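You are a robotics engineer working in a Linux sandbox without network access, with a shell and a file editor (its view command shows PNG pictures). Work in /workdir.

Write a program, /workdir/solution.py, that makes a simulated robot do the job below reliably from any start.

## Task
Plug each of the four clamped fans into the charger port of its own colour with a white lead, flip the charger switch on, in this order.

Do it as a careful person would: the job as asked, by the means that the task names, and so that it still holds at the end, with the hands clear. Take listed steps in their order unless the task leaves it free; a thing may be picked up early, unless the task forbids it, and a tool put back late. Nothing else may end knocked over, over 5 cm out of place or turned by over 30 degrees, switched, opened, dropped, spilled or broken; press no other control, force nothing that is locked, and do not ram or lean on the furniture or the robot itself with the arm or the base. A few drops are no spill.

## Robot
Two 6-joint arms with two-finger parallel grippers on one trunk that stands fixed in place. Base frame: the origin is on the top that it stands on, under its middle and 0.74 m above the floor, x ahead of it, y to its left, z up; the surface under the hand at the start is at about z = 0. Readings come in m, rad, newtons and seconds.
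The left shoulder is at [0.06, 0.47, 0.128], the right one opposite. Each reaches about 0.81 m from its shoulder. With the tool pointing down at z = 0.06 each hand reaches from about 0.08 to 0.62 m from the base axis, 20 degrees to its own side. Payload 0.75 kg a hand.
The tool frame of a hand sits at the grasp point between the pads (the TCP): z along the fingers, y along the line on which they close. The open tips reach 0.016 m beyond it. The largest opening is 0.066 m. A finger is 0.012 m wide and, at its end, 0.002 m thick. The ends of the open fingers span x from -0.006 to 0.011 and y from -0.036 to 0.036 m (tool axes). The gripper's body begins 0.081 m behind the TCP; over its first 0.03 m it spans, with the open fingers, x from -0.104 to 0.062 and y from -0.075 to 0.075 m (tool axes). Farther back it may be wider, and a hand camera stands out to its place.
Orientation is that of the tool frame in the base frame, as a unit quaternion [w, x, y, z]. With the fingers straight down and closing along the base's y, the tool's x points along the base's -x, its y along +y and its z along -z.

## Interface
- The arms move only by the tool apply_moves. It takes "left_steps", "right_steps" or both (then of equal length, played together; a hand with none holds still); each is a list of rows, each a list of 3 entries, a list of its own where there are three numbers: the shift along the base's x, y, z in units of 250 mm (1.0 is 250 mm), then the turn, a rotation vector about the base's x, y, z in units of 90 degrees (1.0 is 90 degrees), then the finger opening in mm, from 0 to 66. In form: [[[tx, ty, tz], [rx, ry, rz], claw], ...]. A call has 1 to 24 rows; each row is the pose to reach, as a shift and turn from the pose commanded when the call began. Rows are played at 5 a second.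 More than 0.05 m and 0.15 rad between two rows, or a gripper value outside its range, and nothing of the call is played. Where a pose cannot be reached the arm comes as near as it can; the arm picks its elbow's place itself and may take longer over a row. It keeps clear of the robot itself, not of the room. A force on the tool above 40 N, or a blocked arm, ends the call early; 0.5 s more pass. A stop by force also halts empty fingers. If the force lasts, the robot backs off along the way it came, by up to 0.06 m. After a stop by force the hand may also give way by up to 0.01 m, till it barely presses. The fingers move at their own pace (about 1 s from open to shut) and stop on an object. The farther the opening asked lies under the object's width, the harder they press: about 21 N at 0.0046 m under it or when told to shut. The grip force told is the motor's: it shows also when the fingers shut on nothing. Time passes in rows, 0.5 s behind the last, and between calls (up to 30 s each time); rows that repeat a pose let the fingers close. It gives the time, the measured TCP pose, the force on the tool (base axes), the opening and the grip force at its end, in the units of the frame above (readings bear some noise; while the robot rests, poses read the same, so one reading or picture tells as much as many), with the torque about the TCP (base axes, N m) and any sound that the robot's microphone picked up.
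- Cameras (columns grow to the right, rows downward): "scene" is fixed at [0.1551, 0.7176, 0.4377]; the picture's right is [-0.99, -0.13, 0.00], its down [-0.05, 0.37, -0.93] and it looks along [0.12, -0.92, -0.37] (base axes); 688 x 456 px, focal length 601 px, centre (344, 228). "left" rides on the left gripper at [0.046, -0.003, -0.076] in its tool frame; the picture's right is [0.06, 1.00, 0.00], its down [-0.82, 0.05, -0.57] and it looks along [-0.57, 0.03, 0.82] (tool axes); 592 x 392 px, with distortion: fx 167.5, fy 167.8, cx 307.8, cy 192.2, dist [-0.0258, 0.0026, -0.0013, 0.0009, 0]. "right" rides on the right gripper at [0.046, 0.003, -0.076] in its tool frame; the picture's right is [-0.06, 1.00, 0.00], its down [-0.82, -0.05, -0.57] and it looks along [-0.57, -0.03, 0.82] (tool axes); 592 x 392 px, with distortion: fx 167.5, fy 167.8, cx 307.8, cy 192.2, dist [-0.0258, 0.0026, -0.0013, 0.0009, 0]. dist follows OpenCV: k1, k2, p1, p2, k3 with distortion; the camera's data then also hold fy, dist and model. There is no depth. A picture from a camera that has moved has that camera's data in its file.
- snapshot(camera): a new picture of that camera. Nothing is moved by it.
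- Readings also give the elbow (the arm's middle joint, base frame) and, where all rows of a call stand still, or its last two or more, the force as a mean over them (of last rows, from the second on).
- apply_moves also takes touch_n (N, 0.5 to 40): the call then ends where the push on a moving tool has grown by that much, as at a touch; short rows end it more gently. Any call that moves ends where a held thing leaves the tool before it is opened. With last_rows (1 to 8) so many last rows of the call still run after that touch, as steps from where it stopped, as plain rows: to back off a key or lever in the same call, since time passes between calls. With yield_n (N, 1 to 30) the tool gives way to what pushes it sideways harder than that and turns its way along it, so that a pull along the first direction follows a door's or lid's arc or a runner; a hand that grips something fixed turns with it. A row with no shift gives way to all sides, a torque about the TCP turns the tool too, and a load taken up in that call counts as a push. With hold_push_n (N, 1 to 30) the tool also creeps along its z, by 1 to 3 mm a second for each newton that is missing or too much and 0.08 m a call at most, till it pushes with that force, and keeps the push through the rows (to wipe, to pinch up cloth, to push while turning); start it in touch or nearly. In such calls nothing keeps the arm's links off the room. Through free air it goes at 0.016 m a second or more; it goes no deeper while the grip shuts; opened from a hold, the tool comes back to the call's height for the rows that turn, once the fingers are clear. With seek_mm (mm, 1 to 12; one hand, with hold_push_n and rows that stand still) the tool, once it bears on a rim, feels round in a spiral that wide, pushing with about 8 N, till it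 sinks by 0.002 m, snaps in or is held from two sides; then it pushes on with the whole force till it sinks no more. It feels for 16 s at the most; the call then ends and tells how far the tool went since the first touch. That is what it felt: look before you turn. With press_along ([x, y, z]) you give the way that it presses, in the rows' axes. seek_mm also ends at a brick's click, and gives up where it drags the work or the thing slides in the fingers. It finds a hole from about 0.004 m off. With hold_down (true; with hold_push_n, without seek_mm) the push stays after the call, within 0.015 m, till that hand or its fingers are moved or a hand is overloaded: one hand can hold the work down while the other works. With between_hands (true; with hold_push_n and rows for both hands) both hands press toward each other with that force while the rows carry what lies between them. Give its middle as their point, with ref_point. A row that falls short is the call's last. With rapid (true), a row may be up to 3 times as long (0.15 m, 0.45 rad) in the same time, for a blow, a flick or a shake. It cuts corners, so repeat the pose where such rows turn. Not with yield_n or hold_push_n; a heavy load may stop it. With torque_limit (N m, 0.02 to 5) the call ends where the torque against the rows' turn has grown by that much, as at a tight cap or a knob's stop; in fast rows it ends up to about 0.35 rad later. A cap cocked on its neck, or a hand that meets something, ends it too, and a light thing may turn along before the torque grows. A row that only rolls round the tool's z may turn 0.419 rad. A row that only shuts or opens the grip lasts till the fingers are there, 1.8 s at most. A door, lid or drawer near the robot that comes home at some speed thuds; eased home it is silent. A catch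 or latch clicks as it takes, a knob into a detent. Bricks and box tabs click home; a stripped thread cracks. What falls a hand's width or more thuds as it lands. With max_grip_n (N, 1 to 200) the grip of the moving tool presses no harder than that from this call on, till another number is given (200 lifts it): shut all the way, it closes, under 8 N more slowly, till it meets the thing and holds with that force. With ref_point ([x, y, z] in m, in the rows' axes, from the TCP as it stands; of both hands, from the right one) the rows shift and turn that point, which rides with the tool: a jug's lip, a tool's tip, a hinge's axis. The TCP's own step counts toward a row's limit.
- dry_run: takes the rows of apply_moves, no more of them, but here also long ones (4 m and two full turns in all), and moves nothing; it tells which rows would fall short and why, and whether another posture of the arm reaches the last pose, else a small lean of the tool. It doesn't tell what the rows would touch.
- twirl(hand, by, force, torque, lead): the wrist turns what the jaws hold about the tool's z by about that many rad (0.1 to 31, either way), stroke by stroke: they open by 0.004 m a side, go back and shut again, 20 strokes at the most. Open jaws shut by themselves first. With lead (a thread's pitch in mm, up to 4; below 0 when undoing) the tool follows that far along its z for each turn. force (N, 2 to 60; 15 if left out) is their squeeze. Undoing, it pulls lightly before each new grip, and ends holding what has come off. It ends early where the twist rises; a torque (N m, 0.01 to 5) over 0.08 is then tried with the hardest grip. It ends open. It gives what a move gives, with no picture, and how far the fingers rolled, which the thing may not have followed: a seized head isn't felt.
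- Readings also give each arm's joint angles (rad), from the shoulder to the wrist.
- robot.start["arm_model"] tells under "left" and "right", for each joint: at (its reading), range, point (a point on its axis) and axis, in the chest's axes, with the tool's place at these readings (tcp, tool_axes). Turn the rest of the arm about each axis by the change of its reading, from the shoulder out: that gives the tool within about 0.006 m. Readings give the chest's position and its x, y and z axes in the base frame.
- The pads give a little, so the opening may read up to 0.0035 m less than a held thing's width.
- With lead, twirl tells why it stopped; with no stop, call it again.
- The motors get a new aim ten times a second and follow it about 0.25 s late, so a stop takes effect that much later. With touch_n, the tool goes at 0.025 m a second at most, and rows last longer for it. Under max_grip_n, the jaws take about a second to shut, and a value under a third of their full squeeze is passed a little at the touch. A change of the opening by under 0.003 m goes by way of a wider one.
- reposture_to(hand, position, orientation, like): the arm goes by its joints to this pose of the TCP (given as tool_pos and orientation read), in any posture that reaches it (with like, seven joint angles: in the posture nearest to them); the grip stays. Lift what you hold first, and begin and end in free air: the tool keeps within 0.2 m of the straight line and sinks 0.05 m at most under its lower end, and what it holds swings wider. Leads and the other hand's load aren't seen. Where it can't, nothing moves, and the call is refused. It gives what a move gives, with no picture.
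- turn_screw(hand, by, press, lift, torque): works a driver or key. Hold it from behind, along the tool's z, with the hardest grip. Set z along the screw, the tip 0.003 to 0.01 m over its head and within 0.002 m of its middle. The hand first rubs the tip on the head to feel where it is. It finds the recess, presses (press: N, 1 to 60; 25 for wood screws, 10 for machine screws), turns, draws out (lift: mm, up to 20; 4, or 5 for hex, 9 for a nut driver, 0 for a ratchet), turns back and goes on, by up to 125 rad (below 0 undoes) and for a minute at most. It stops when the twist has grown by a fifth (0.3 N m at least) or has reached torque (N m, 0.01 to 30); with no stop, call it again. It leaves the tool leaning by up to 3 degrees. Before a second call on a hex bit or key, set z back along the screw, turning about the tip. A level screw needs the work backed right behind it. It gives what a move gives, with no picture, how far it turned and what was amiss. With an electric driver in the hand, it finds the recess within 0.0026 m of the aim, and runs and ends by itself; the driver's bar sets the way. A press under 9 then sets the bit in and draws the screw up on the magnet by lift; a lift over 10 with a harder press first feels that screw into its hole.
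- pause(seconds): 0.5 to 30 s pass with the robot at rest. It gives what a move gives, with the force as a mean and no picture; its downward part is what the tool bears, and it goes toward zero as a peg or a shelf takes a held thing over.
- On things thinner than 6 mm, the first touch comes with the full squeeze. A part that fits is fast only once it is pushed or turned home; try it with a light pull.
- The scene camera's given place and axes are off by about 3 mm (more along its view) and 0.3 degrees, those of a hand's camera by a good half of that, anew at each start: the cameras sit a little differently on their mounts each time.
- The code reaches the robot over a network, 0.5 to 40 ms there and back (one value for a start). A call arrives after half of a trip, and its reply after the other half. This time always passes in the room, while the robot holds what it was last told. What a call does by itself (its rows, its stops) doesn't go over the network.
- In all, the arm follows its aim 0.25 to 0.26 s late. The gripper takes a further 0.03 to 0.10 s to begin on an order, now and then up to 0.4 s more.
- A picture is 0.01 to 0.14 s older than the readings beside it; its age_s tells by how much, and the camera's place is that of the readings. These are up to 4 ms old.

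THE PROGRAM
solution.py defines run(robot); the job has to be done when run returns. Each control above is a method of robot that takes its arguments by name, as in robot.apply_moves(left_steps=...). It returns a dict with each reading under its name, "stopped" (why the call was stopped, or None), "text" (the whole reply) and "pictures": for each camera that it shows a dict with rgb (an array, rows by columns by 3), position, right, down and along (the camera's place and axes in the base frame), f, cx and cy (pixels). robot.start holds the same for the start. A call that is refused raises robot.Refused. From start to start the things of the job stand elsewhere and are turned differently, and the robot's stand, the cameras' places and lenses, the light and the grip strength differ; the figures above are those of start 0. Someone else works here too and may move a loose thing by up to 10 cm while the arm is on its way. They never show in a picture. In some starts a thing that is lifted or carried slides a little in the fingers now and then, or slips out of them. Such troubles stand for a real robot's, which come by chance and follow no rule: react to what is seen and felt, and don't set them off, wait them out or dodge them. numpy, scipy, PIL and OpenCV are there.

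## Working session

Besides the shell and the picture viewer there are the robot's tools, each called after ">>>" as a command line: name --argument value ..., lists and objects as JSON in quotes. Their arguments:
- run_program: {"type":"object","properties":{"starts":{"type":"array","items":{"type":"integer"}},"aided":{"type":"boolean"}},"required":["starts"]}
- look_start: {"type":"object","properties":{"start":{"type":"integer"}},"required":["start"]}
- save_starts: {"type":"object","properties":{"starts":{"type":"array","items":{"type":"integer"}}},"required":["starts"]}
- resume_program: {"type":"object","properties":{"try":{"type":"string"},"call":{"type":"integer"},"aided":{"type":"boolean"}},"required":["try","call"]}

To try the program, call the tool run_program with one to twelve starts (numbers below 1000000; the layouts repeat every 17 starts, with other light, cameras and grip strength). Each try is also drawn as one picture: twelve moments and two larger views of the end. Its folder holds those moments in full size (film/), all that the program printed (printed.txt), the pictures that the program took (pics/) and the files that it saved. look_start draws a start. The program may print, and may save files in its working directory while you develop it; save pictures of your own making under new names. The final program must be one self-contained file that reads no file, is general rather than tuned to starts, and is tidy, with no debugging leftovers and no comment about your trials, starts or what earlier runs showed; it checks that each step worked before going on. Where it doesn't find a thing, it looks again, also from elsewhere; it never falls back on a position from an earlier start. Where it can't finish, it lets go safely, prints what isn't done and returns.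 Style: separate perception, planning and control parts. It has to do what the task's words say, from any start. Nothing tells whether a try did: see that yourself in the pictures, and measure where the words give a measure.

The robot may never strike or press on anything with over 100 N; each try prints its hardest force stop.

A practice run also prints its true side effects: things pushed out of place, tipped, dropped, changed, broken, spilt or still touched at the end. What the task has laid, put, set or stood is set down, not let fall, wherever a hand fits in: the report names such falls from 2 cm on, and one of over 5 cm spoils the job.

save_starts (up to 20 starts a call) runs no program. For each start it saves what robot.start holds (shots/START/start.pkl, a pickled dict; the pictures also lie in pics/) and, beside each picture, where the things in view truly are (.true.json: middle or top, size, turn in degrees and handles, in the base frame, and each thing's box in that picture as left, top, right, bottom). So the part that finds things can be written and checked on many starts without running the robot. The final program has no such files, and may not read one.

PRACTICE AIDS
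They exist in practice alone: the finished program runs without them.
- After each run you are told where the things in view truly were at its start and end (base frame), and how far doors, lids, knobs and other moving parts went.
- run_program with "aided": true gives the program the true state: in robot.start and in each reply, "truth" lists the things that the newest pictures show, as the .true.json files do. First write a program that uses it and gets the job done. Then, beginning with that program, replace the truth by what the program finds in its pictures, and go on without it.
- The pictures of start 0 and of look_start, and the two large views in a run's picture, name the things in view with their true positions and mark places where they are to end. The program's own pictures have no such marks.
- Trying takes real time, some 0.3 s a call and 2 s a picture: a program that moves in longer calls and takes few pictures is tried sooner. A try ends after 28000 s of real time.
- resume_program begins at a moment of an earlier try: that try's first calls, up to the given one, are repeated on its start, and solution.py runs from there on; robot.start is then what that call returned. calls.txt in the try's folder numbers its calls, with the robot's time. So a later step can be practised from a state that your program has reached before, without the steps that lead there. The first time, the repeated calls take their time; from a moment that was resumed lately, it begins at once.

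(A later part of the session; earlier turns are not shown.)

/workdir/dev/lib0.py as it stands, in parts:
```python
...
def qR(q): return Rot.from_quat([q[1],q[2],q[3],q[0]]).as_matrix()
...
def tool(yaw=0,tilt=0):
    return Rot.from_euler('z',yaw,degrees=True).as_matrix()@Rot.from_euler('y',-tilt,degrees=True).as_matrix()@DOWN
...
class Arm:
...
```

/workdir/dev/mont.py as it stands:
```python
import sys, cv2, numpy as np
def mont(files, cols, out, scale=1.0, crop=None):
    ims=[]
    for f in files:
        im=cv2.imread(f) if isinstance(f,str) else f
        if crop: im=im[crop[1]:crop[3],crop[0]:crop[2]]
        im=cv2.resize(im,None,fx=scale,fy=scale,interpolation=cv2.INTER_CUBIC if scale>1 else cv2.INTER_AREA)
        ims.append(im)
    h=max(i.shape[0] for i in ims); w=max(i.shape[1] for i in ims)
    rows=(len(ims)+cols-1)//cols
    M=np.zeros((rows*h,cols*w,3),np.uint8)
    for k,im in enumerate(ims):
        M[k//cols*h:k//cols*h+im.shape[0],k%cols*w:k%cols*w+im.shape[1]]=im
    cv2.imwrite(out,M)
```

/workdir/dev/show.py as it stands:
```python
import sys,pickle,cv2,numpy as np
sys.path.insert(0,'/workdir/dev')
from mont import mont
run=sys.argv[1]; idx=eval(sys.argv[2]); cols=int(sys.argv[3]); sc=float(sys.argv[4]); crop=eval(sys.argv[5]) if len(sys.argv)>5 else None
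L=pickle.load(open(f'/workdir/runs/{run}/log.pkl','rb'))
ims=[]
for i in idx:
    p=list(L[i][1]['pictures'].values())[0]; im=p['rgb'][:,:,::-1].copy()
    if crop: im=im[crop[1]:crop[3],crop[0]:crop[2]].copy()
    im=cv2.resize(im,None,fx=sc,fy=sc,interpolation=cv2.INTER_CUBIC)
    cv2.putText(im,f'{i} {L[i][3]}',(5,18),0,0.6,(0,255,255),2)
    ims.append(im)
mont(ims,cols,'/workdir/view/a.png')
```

View /workdir/view/b.png

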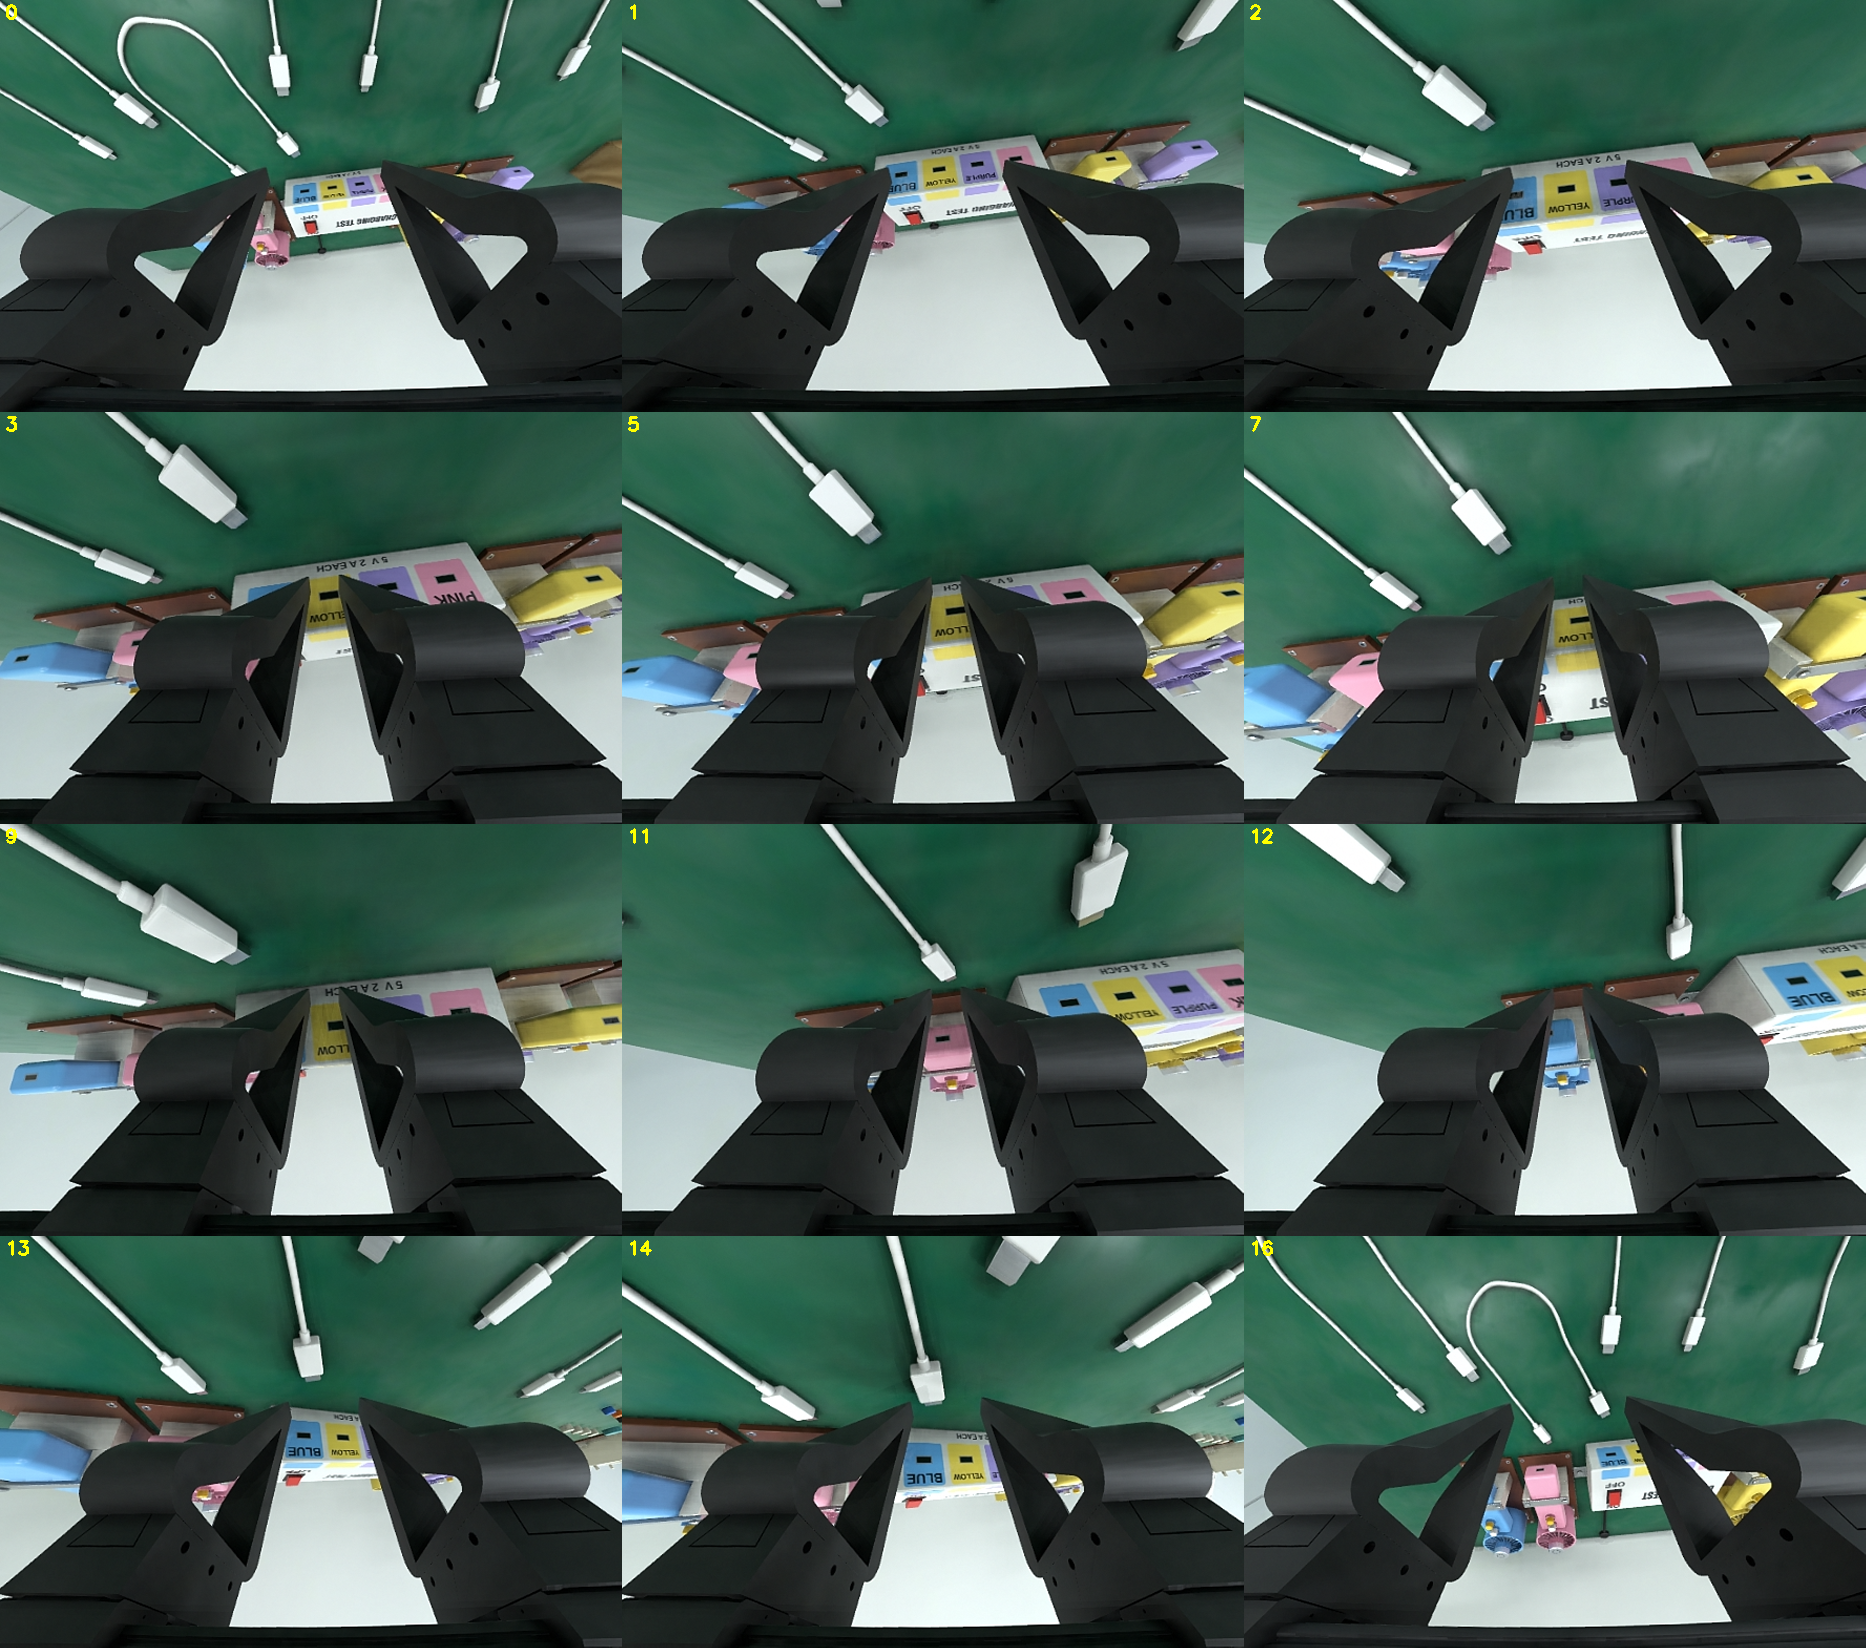

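View /workdir/view/a.png

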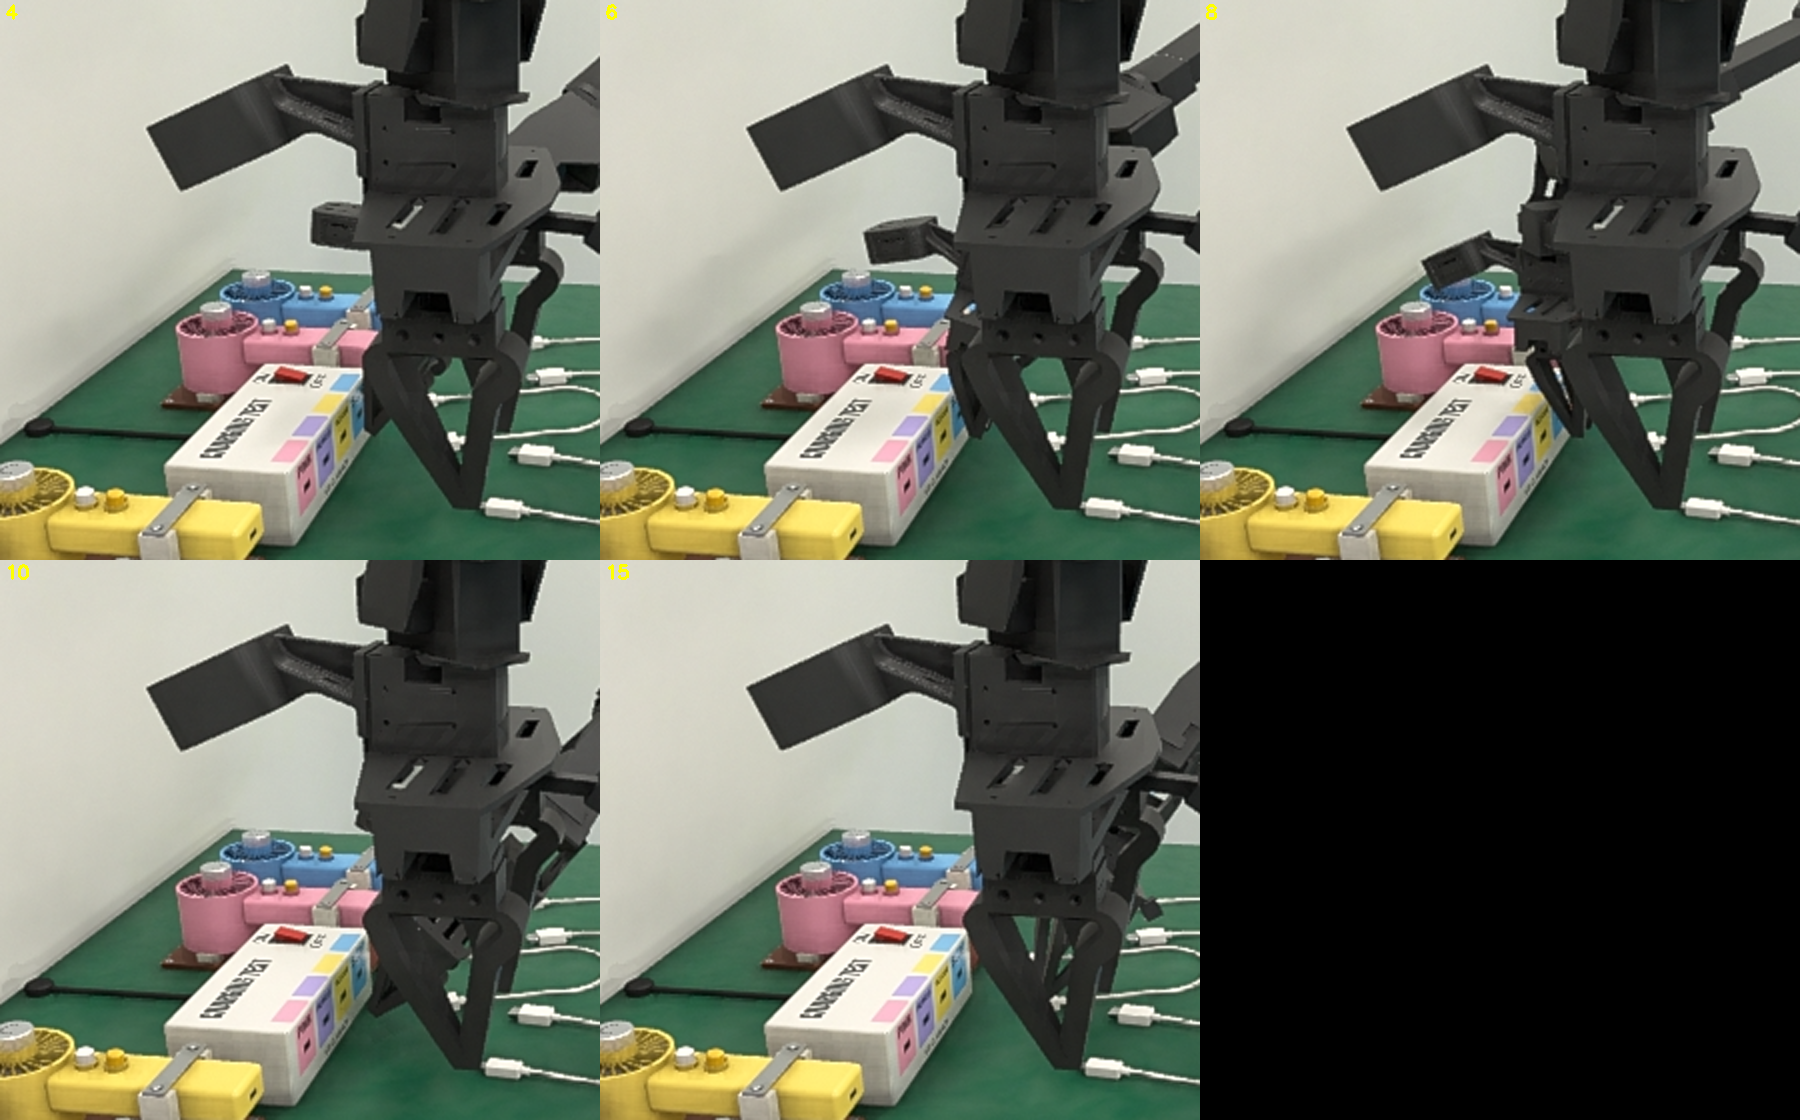

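```bash
cd /workdir; cat >> dev/lib0.py <<'E'

class Kin:
    def __init__(s,model,chest):
        keep=[i for i,a in enumerate(model['axis']) if np.linalg.norm(a)>0.5]; s.keep=keep
        s.at=np.array(model['at'])[keep]; s.range=np.array(model['range'])[keep]
        s.pt=np.array(model['point'])[keep]+chest; s.ax=np.array(model['axis'])[keep]; s.ax/=np.linalg.norm(s.ax,axis=1)[:,None]
        s.tcp=np.array(model['tcp'])+chest
        U,_,V=np.linalg.svd(np.array(model['tool_axes']).T); s.R0=U@V
    def fk(s,q,jac=False):
        R=np.eye(3); t=np.zeros(3); A=[];P=[]
        for i in range(6):
            A.append(R@s.ax[i]); P.append(R@s.pt[i]+t)
            Ri=Rot.from_rotvec(s.ax[i]*(q[i]-s.at[i])).as_matrix()
            t=t+R@(s.pt[i]-Ri@s.pt[i]); R=R@Ri
        p=R@s.tcp+t; Rt=R@s.R0
        if not jac: return p,Rt
        A=np.array(A);P=np.array(P)
        return p,Rt,np.vstack([np.cross(A,p-P).T,A.T])
    def ik(s,p,R,q0):
        q=np.array(q0,float)
        for _ in range(40):
            pp,RR,J=s.fk(q,True)
            e=np.r_[p-pp,Rot.from_matrix(R@RR.T).as_rotvec()]
            if np.abs(e).max()<1e-6: break
            dq=np.linalg.solve(J.T@J+1e-6*np.eye(6),J.T@e); q+=dq*min(1,0.3/np.abs(dq).max())
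        return q
E
cat > solution.py <<'E'
import sys; sys.path.insert(0,'/workdir/dev')
from lib0 import *
def run(robot):
    L=Arm(robot,'left'); R=Arm(robot,'right')
    L.go([0.25,0.4,0.23],tool())
    D=[]
    def go(A,*a,**k):
        o=A.go(*a,quiet=True,**k); o=dict(o); D.append((A.side,A.p.copy(),A.R.copy(),o,k)); 
    for A,c in ((R,[0.40,-0.12,0.07]),(R,[0.40,-0.33,0.07]),(L,[0.40,0.12,0.07])):
        if A is L: R.go([0.25,-0.35,0.2],tool())
        go(A,c,tool(0,25))
        K=Kin(robot.start['arm_model'][A.side],np.array([0,0,0.128]))
        q0=K.ik(A.p,A.R,np.array(A.o[A.side+'_joint angles'])[K.keep])
        for ph in list(range(1,7))+list(range(5,-7,-1))+list(range(-5,4)):
            q=q0+ph*np.array([0.004,0.004,0.004,0.01,0.006,0.01])
            go(A,*K.fk(q),hold=0)
        go(A,hold=4); go(A,hold=8)
        rng=np.random.default_rng(0)
        for k in range(12):
            go(A,np.array(c)+rng.normal(size=3)*0.012,tool(rng.normal()*3,25+rng.normal()*3),hold=0)
            if k%3==0: go(A,hold=2)
    for d in D: d[3].pop('pictures',None)
    st=dict(robot.start); st.pop('pictures')
    pickle.dump((st,D),open('D.pkl','wb'))
E
```

```text
(no output)
```

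>>> run_program --starts '[0]'

```text
start 0: the program ran to its end; ended at 124 s after 140 calls; force stops 0; side effects: none; picture: runs/004_start0/film.png
truly, at the start (base frame, m): charging lead middle [0.244, 0.113, 0.002]; wide plug middle [0.351, 0.098, 0.005], turned -74.0 degrees; narrow plug middle [0.325, 0.184, 0.005], turned -74.0 degrees; charging lead middle [0.21, -0.088, 0.002]; wide plug middle [0.304, -0.143, 0.005], turned -96.0 degrees; narrow plug middle [0.312, -0.053, 0.005], turned -96.0 degrees; charging lead middle [0.313, -0.236, 0.002]; wide plug middle [0.384, -0.154, 0.005], turned -65.0 degrees; narrow plug middle [0.421, -0.236, 0.005], turned -65.0 degrees; charging lead middle [0.243, -0.387, 0.002]; wide plug middle [0.317, -0.307, 0.005], turned -67.0 degrees; narrow plug middle [0.35, -0.391, 0.005], turned -67.0 degrees; charger switch middle [0.503, -0.143, 0.064], turned to -0.0 degrees (shut 0.0, open 24.0); control board middle [0.263, 0.345, 0.032], turned -90.0 degrees; blue key middle [0.353, 0.35, 0.006], turned -90.0 degrees
truly, at the end (base frame, m): charging lead middle [0.244, 0.113, 0.002]; wide plug middle [0.351, 0.098, 0.005], turned -74.0 degrees; narrow plug middle [0.325, 0.184, 0.005], turned -74.0 degrees; charging lead middle [0.21, -0.088, 0.002]; wide plug middle [0.304, -0.143, 0.005], turned -96.0 degrees; narrow plug middle [0.312, -0.053, 0.005], turned -96.0 degrees; charging lead middle [0.313, -0.236, 0.002]; wide plug middle [0.384, -0.154, 0.005], turned -65.0 degrees; narrow plug middle [0.421, -0.236, 0.005], turned -65.0 degrees; charging lead middle [0.243, -0.387, 0.002]; wide plug middle [0.317, -0.307, 0.005], turned -67.0 degrees; narrow plug middle [0.35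, -0.391, 0.005], turned -67.0 degrees; charger switch middle [0.503, -0.143, 0.064], turned to -0.0 degrees (shut 0.0, open 24.0); blue key middle [0.353, 0.35, 0.006], turned -90.0 degrees; corner cap middle [0.41, 0.385, 0.006], turned -90.0 degrees; control board middle [0.263, 0.345, 0.032], turned -90.0 degrees
truly, parts that move: charger switch turns from 0 (shut) to 24 (open) degrees: -0 at the start, -0 to -0 on the way, -0 at the end
left cmd [0.25 0.4  0.23] err [1.7 0.7 8. ] [-0.8   0.23  0.  ] F [5.6, -1.7, 1.8] None w 0.0662 0.0 2.8 []
right cmd [ 0.25 -0.35  0.2 ] err [-1.7 -2.8 -3.5] [-0.23  0.8  -0.46] F [0.0, 0.3, -4.6] None w 0.0661 0.0 84.2 []
```

```bash
cd /workdir; cat > dev/an1.py <<'E'
import sys; sys.path.insert(0,'/workdir/dev')
from lib0 import *
st,D=pickle.load(open('runs/004_start0/D.pkl','rb'))
for k,(side,p,R,o,kw) in enumerate(D):
    if 46<=k<92: continue
    K=Kin(st['arm_model'][side],np.array([0,0,0.128]))
    qr=np.array(o[side+'_joint angles'])[K.keep]
    pm=np.array(o[side+'_tool_pos']); Rm=qR(o[side+'_orientation'])
    qm=K.ik(pm,Rm,qr); qc=K.ik(p,R,qr)
    pf,Rf,J=K.fk(qr,True)
    tau=J.T@np.r_[o[side+'_contact_force'],o[side+'_ft_torque']]
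    if k%46==0: q0=qc
    print(k,side[0],kw.get('hold'),'qc',((qc-q0)*1000).round(0).astype(int),'e',((qm-qc)*1000).round(0).astype(int),'tau',tau.round(1),'fk',((pf-pm)*1000).round(1))
E
python3 dev/an1.py
```

```text
0 r None qc [0 0 0 0 0 0] e [ -3 -19  17   5  -9  -4] tau [-0.5 -0.7 -0.7 -0.2  0.  -0. ] fk [-0.   0.3  0.3]
1 r 0 qc [ 4  4  4 10  6 10] e [ -1 -20  19  -6 -18   4] tau [-0.6 -1.2 -1.  -0.3 -0.2  0. ] fk [ 0.2 -0.5 -0.6]
2 r 0 qc [ 8  8  8 20 12 20] e [ -2 -20  20 -11 -19   3] tau [ 0.  -1.2 -1.3 -0.3 -0.4 -0. ] fk [0.1 0.1 0.5]
3 r 0 qc [12 12 12 30 18 30] e [ -1 -20  19  -9 -17   1] tau [-0.  -0.9 -0.8 -0.2 -0.2 -0. ] fk [0.2 0.2 0.2]
4 r 0 qc [16 16 16 40 24 40] e [  0 -20  19 -12 -15   4] tau [ 0.1 -0.8 -0.4 -0.1 -0.1 -0. ] fk [-0.3 -0.   0.2]
5 r 0 qc [20 20 20 50 30 50] e [ -2 -21  18  -6 -15  -1] tau [-0.1 -1.7 -1.9 -0.4 -0.6 -0. ] fk [-0.2 -0.  -0.5]
6 r 0 qc [24 24 24 60 36 60] e [ -1 -22  21  -9 -21   2] tau [ 0.1 -0.9 -0.8 -0.1 -0.3 -0. ] fk [-0.1  0.1 -0.2]
7 r 0 qc [20 20 20 50 30 50] e [  3 -16  24  -5 -11   9] tau [-0.4 -0.3  0.9  0.   0.7 -0. ] fk [-0.2 -0.1 -0.4]
8 r 0 qc [16 16 16 40 24 40] e [  5 -12  29  -5 -10   9] tau [0.1 0.  1.  0.3 0.7 0.1] fk [0.7 0.3 0.4]
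9 r 0 qc [12 12 12 30 18 30] e [ 5 -7 27 -1 -3 12] tau [-0.2  0.8  2.4  0.4  1.4  0.1] fk [-0.3 -0.1 -0.3]
10 r 0 qc [ 8  8  8 20 12 20] e [ 5 -3 26 -3 -5  9] tau [-0.1  0.7  2.3  0.4  1.3  0.1] fk [ 0.7 -0.4 -0.3]
11 r 0 qc [ 4  4  4 10  6 10] e [ 1  2 26  5 -8 -1] tau [-0.2  0.6  1.3  0.1  0.7 -0. ] fk [ 0.  -0.3 -0.1]
12 r 0 qc [0 0 0 0 0 0] e [  2   5  29   3 -10   4] tau [-0.4  1.4  1.9  0.3  0.8  0.1] fk [0.1 0.4 0.3]
13 r 0 qc [ -4  -4  -4 -10  -6 -10] e [ 2  9 28  5 -5  4] tau [-0.3  1.7  1.9  0.3  0.7  0. ] fk [-0.1  0.  -0.1]
14 r 0 qc [ -8  -8  -8 -20 -12 -20] e [  2  14  30  -1 -13   7] tau [0.6 1.8 1.3 0.5 0.3 0. ] fk [-0.   0.4  0.3]
15 r 0 qc [-12 -12 -12 -30 -18 -30] e [  3  17  28  -3 -11   5] tau [0.3 1.8 1.3 0.4 0.3 0.1] fk [ 0.6 -0.4  0.2]
16 r 0 qc [-16 -16 -16 -40 -24 -40] e [ 1 21 27  1 -8  2] tau [0.1 1.7 0.9 0.3 0.1 0. ] fk [ 0.2 -0.1  0.4]
17 r 0 qc [-20 -20 -20 -50 -30 -50] e [ 2 22 28  2 -8  7] tau [0.  2.2 1.7 0.4 0.3 0. ] fk [-0.1  0.  -0. ]
18 r 0 qc [-24 -24 -24 -60 -36 -60] e [ 2 24 27  3 -3  2] tau [-0.1  2.2  1.4  0.3  0.2  0.1] fk [ 0.2 -0.   0.1]
19 r 0 qc [-20 -20 -20 -50 -30 -50] e [ -2  18  24  -3 -13   2] tau [ 0.1  1.1 -1.4 -0.2 -1.1 -0. ] fk [0.2 0.1 0. ]
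20 r 0 qc [-16 -16 -16 -40 -24 -40] e [ -3  16  18  -4 -14  -1] tau [-0.1  1.  -0.7 -0.2 -0.9 -0.1] fk [ 0.1  0.1 -0. ]
21 r 0 qc [-12 -12 -12 -30 -18 -30] e [ -2  11  15 -12 -18   3] tau [ 0.6  0.5 -1.6 -0.2 -1.3 -0.1] fk [ 0.2 -0.2 -0.6]
22 r 0 qc [ -8  -8  -8 -20 -12 -20] e [ -3   6  17   1 -20  -3] tau [ 0.3 -0.4 -2.  -0.2 -1.1  0. ] fk [ 0.  -0.1  0.3]
23 r 0 qc [ -4  -4  -4 -10  -6 -10] e [ -3   1  21  -8 -23   1] tau [ 0.1 -0.8 -2.1 -0.4 -1.1 -0.1] fk [ 0.3 -0.3 -0.1]
24 r 0 qc [0 0 0 0 0 0] e [ -2  -2  16  -4 -13  -5] tau [ 0.1  0.7  0.3 -0.  -0.2 -0.1] fk [ 0.7 -0.1  0.2]
25 r 0 qc [ 4  4  4 10  6 10] e [ -2  -7  17  -4 -17  -2] tau [-0.2 -0.4 -0.7 -0.2 -0.4 -0. ] fk [ 0.3 -0.1 -0.2]
26 r 0 qc [ 8  8  8 20 12 20] e [ -3 -11  17  -5 -17  -4] tau [-0.1 -0.6 -1.1 -0.3 -0.6 -0.1] fk [ 0.3  0.1 -0.2]
27 r 0 qc [12 12 12 30 18 30] e [ -3 -14  16  -2 -18  -2] tau [ 0.1 -1.2 -1.3 -0.3 -0.5 -0. ] fk [-0.3 -0.3 -0.3]
28 r 4 qc [12 12 12 30 18 30] e [  1 -16  21  -7 -18   5] tau [ 0.3 -0.9 -1.  -0.  -0.5  0. ] fk [ 0.1  0.2 -0. ]
29 r 8 qc [12 12 12 30 18 30] e [  0 -14  20  -3 -16   2] tau [ 0.2 -0.6 -0.8  0.  -0.4  0. ] fk [-0.2  0.1  0.3]
30 r 0 qc [-15  -7 -25  47  33 -59] e [  3   6  37  -6 -19  10] tau [-0.3  2.1  2.1  0.2  0.6 -0. ] fk [-0.3 -0.3 -0.7]
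31 r 2 qc [-15  -7 -25  47  33 -59] e [  3   5  36  -7 -20  11] tau [-0.5  1.6  1.6  0.1  0.4 -0. ] fk [-0.3  0.5 -0.3]
32 r 0 qc [  -6   52 -145   95  123  -56] e [  0 -20  35  -8 -16   4] tau [-1.   0.6  2.8  0.   1.8 -0. ] fk [-0.5 -0.2 -0.5]
33 r 0 qc [ -7  46  10  58 -25 -15] e [ -1 -17  16   4  -9  -1] tau [-0.1 -1.1 -1.4 -0.2 -0.4  0. ] fk [ 0.3  0.  -0.2]
34 r 0 qc [ 24 -38  93 -92 -66  82] e [-2 22  7  8 -1 -5] tau [ 0.5 -0.  -2.7 -0.3 -1.6  0. ] fk [-0.3  0.1 -0.7]
35 r 2 qc [ 24 -38  93 -92 -66  82] e [-2 21 10  2 -3 -1] tau [ 0.7  0.3 -2.3 -0.1 -1.5  0. ] fk [0.1 0.3 0.8]
36 r 0 qc [ 38  37 -14 -70 -27  71] e [ -1 -21  39 -13 -21   7] tau [-0.9  0.9  2.8  0.2  1.5 -0.1] fk [-0.2 -0.  -0. ]
37 r 0 qc [ -8   1  44 -34 -37  52] e [ 1 18 11 -4 -7  3] tau [ 0.4  0.2 -2.4 -0.3 -1.5 -0. ] fk [0.1 0.1 0.2]
38 r 0 qc [ 20 -31  61 -23 -34  18] e [ -2  23  11  -6 -11   5] tau [ 0.4  0.  -2.7 -0.3 -1.8 -0. ] fk [0.1 0.4 0.1]
39 r 2 qc [ 20 -31  61 -23 -34  18] e [  0  21  13  -6 -11   6] tau [ 0.7  0.2 -2.6 -0.3 -1.8 -0. ] fk [0.1 0.1 0.2]
40 r 0 qc [   2  -31   82 -112  -89   58] e [ 2 20 12  8 -4 -4] tau [ 1.   0.1 -2.6 -0.1 -1.6  0. ] fk [-0.   0.2 -0. ]
41 r 0 qc [ 52 -15 -31  -3  41  -4] e [ -1   4  32  -9 -16   8] tau [0.1 1.3 1.9 0.4 0.7 0. ] fk [ 0.1 -0.3 -0. ]
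42 r 0 qc [ 41 -30 -15 -53  -8 -31] e [ 1 18 15  9 -6 -5] tau [ 0.6  0.1 -2.1 -0.1 -1.3  0.1] fk [-0.4  0.3 -0.1]
43 r 2 qc [ 41 -30 -15 -53  -8 -31] e [ 1 18 16  4 -8 -3] tau [ 1.2  0.1 -2.   0.  -1.3  0. ] fk [ 0.1  0.2 -0.1]
44 r 0 qc [ -55  -17    8  100    7 -148] e [  2   6  14  -2 -18  -2] tau [ 0.6 -0.2 -2.  -0.1 -1.4 -0. ] fk [-0.   0.1  0.2]
45 r 0 qc [ -7  28 -87  48  87   2] e [ -1 -20  36  -2 -18   1] tau [-0.8  0.7  2.8  0.3  1.6  0.1] fk [ 0.6 -0.4 -0.3]
92 l None qc [0 0 0 0 0 0] e [ -3 -35  33   9  -6 -16] tau [-0.7 -0.1  2.   0.1  1.6  0. ] fk [ 0.3  0.2 -0. ]
93 l 0 qc [ 4  4  4 10  6 10] e [ -6 -37  30   3 -14 -15] tau [-0.5 -0.4  0.5 -0.2  0.7 -0. ] fk [ 0.2  0.3 -0.2]
94 l 0 qc [ 8  8  8 20 12 20] e [ -7 -35  25   5 -18 -18] tau [-0.3 -0.6  0.5 -0.   0.4  0. ] fk [-0.   0.4 -0.2]
95 l 0 qc [12 12 12 30 18 30] e [ -5 -34  20   7 -16 -11] tau [-0.  -0.6  0.1 -0.   0.2  0. ] fk [-0.3  0.2 -0.6]
96 l 0 qc [16 16 16 40 24 40] e [ -5 -34  19   2 -13 -15] tau [-0.3 -1.6 -1.2 -0.4 -0.3 -0. ] fk [0.  0.4 0.1]
97 l 0 qc [20 20 20 50 30 50] e [ -4 -37  22   1 -18 -12] tau [-0.4 -1.3 -1.  -0.4 -0.3 -0. ] fk [-0.1  0.4 -0.8]
98 l 0 qc [24 24 24 60 36 60] e [ -1 -35  19  -3 -12  -7] tau [-0.3 -0.8 -0.4 -0.2 -0.1 -0. ] fk [ 0.3 -0.5  0.4]
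99 l 0 qc [20 20 20 50 30 50] e [  2 -30  25   1 -11   2] tau [ 0.8 -1.1 -1.1  0.1 -0.2  0.1] fk [ 0.  -0.6  0.4]
100 l 0 qc [16 16 16 40 24 40] e [ -1 -26  28  10  -7 -12] tau [-0.2  1.   2.6  0.4  1.3  0. ] fk [0.2 0.2 0.2]
101 l 0 qc [12 12 12 30 18 30] e [ -2 -22  30  11  -9 -14] tau [0.1 0.8 1.7 0.4 1.  0. ] fk [0.3 0.3 0.1]
102 l 0 qc [ 8  8  8 20 12 20] e [ -1 -17  27   7  -2  -7] tau [-0.2  0.9  1.5  0.2  0.8  0. ] fk [ 0.  -0.2  0.4]
103 l 0 qc [ 4  4  4 10  6 10] e [  0 -14  26  11  -1 -14] tau [0.3 1.2 1.7 0.4 0.8 0.1] fk [ 0.3 -0.3  0.4]
104 l 0 qc [0 0 0 0 0 0] e [ 1 -9 29  5 -5 -6] tau [0.1 1.  1.2 0.3 0.5 0. ] fk [-0.3 -0.2  0. ]
105 l 0 qc [ -4  -4  -4 -10  -6 -10] e [  0  -6  28  11  -3 -13] tau [0.1 1.1 1.4 0.3 0.6 0. ] fk [ 0.2 -0.6  0.3]
106 l 0 qc [ -8  -8  -8 -20 -12 -20] e [ -3  -1  25  16  -5 -12] tau [-0.2  0.9  0.5  0.1  0.2  0. ] fk [-0.1 -0.4  0.2]
107 l 0 qc [-12 -12 -12 -30 -18 -30] e [ -2   2  23  16  -4 -16] tau [ 0.1  1.1  0.1  0.2 -0.1  0. ] fk [-0.3 -0.2 -0.3]
108 l 0 qc [-16 -16 -16 -40 -24 -40] e [-1  7 25 10 -4 -8] tau [0.4 1.9 1.1 0.4 0.1 0. ] fk [ 0.2  0.1 -0. ]
109 l 0 qc [-20 -20 -20 -50 -30 -50] e [ -4   9  21  20  -3 -26] tau [ 0.3  1.7  0.6  0.2 -0.1 -0. ] fk [-0.   0.5 -0.8]
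110 l 0 qc [-24 -24 -24 -60 -36 -60] e [ -1  12  22  14  -4 -13] tau [ 0.1  2.1  1.1  0.3 -0.   0. ] fk [-0.1 -0.2 -0.1]
111 l 0 qc [-20 -20 -20 -50 -30 -50] e [ -5   7  18   7 -10 -15] tau [ 0.   0.6 -0.9 -0.2 -0.8 -0. ] fk [0.1 0.1 0.5]
112 l 0 qc [-16 -16 -16 -40 -24 -40] e [ -5   4  12   8 -11 -18] tau [-0.1  0.6 -1.4 -0.3 -1.2 -0. ] fk [-0.5 -0.3  0.2]
113 l 0 qc [-12 -12 -12 -30 -18 -30] e [ -4  -2  16   1 -18 -13] tau [ 0.1 -0.1 -2.1 -0.4 -1.5 -0. ] fk [0.4 0.1 0.3]
114 l 0 qc [ -8  -8  -8 -20 -12 -20] e [ -5  -5  16   7 -12 -15] tau [ 0.3  0.2 -1.1 -0.1 -0.9 -0. ] fk [ 0.1 -0.   0.1]
115 l 0 qc [ -4  -4  -4 -10  -6 -10] e [ -5 -10  14  11 -15 -17] tau [ 0.4  0.4 -0.9 -0.1 -0.9 -0. ] fk [ 0.3  0.3 -0.5]
116 l 0 qc [0 0 0 0 0 0] e [ -6 -14  13   8 -10 -21] tau [ 0.2 -0.4 -1.2 -0.2 -0.8 -0. ] fk [ 0.1  0.2 -0.4]
117 l 0 qc [ 4  4  4 10  6 10] e [ -3 -18  14   4 -10 -11] tau [-0.  -0.3 -0.7 -0.2 -0.5 -0.1] fk [-0.2  0.2 -0.6]
118 l 0 qc [ 8  8  8 20 12 20] e [ -3 -23  19  -3 -17  -7] tau [ 0.2 -0.7 -1.3 -0.2 -0.7 -0.1] fk [-0.2 -0.4 -0.3]
119 l 0 qc [12 12 12 30 18 30] e [ -4 -26  20   2 -18 -13] tau [-0.2 -0.7 -1.  -0.2 -0.4 -0. ] fk [-0.1 -0.1 -0.3]
120 l 4 qc [12 12 12 30 18 30] e [ -4 -27  23   4 -19 -13] tau [ 0.2 -0.6 -1.  -0.2 -0.5 -0. ] fk [ 0.2 -0.  -0.4]
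121 l 8 qc [12 12 12 30 18 30] e [ -3 -26  24   2 -19 -11] tau [-0.1 -0.5 -0.7 -0.2 -0.3 -0.1] fk [ 0.3 -0.1 -0.2]
122 l 0 qc [ -9   2 -41  46  44 -44] e [  0 -15  32   7 -14  -8] tau [-0.2  1.2  1.8  0.2  0.6  0. ] fk [ 0.1  0.7 -0.1]
123 l 2 qc [ -9   2 -41  46  44 -44] e [ -1 -15  28   9 -11 -11] tau [ 0.   0.8  1.4  0.2  0.4 -0. ] fk [ 0.  -0.   0.2]
124 l 0 qc [ -56  -36   -3  108   33 -164] e [ 0  9 12  5 -2 -9] tau [ 1.   0.6 -2.   0.  -1.5 -0. ] fk [-0.1 -0.2  0.3]
125 l 0 qc [-10  40  20  62 -37 -41] e [ -5 -34  19   8  -7 -16] tau [ 0.1 -1.3 -1.2 -0.2 -0.2  0. ] fk [ 0.1 -0.   0.2]
126 l 0 qc [ 47   3  28 -91 -15 130] e [ -6   3  16  14 -15 -16] tau [ 0.4  0.5 -1.5 -0.1 -1.3 -0. ] fk [ 0.2 -0.1  0.4]
127 l 2 qc [ 47   3  28 -91 -15 130] e [ -5   2  16   8 -13 -14] tau [ 0.3  0.7 -1.3 -0.1 -1.3  0. ] fk [ 0.5 -0.1  0.3]
128 l 0 qc [ -1 -32  98 -90 -66  98] e [ 2  5 17  0 -6 -8] tau [ 0.7  0.  -2.5 -0.3 -1.5 -0. ] fk [-0.4 -0.3  0.3]
129 l 0 qc [ 11  33  -8 -20 -31  10] e [ -2 -39  45  -7 -24   3] tau [-0.8  0.5  2.3  0.2  1.2  0. ] fk [ 0.  -0.  -0.6]
130 l 0 qc [ 33  -8  23 -30   7  80] e [ -2   4  19   1 -18  -8] tau [ 0.1  0.5 -2.1 -0.2 -1.7  0. ] fk [-0.1 -0.4  0.3]
131 l 2 qc [ 33  -8  23 -30   7  80] e [ -1   4  20   0 -17  -7] tau [ 0.4  0.2 -2.4 -0.2 -1.8  0.1] fk [ 0.  -0.2 -0. ]
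132 l 0 qc [  34   25   -9 -116   -6  146] e [ -2 -29  31  15  -5 -23] tau [-0.2  0.3  2.   0.4  1.3  0. ] fk [ 0.3 -0.1 -0.3]
133 l 0 qc [ 13 -87  81 -25  23  62] e [  3  10   9   0 -12  -7] tau [ 0.5  0.5 -2.1 -0.2 -1.8  0.1] fk [ 0.   0.3 -0.1]
134 l 0 qc [ 18 -72  49 -94  48 149] e [ -2  -8  29  12 -16 -16] tau [-0.4  1.2  1.4  0.3  0.3  0. ] fk [ 0.1 -0.1 -0.1]
135 l 2 qc [ 18 -72  49 -94  48 149] e [ -2 -10  28  11 -16 -18] tau [-0.   0.9  1.2  0.3  0.3  0. ] fk [0.3 0.4 0.1]
136 l 0 qc [  -8   64 -123   89   91  -47] e [  1 -36  37   2 -17  -7] tau [-0.4  0.3  2.4  0.1  1.4 -0. ] fk [0.3 0.2 0.1]
137 l 0 qc [ -35  -20  -10   72    7 -142] e [ 1 13  9 10  0 -4] tau [ 0.3  0.3 -2.3 -0.1 -1.5  0.1] fk [-0. -0. -0.]
```

```bash
cd /workdir; python3 dev/show.py 003_start0 "[1,11]" 1 4.5 "(200,90,592,240)"
```

```text
(no output)
```

View /workdir/view/a.png

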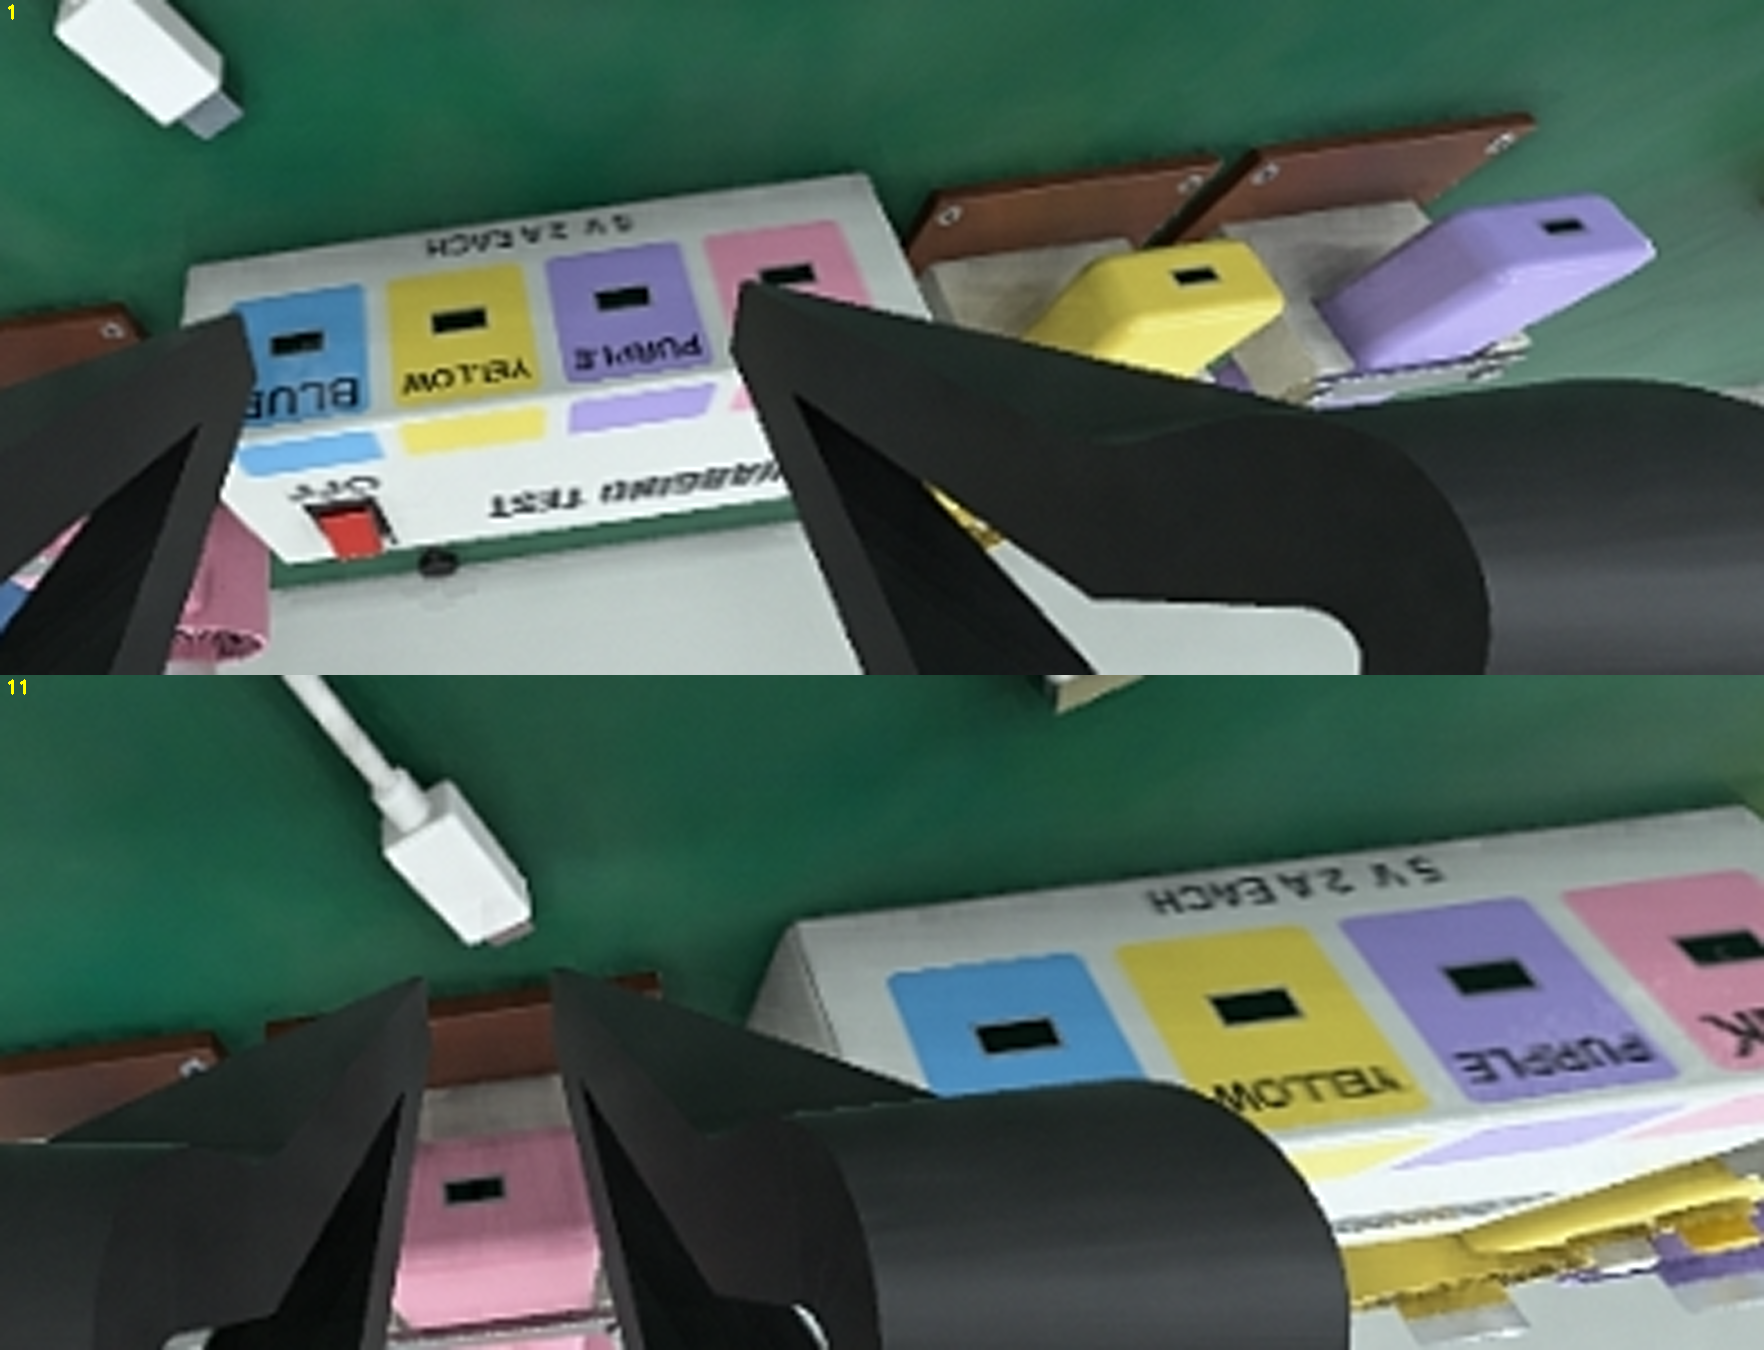

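```bash
cd /workdir; python3 -c "
import sys; sys.path.insert(0,'dev')
from mont import mont
mont(['shots/3/pics/000_scene.png'],1,'view/a.png',4,crop=(0,130,280,456))
"
```

```text
(no output)
```

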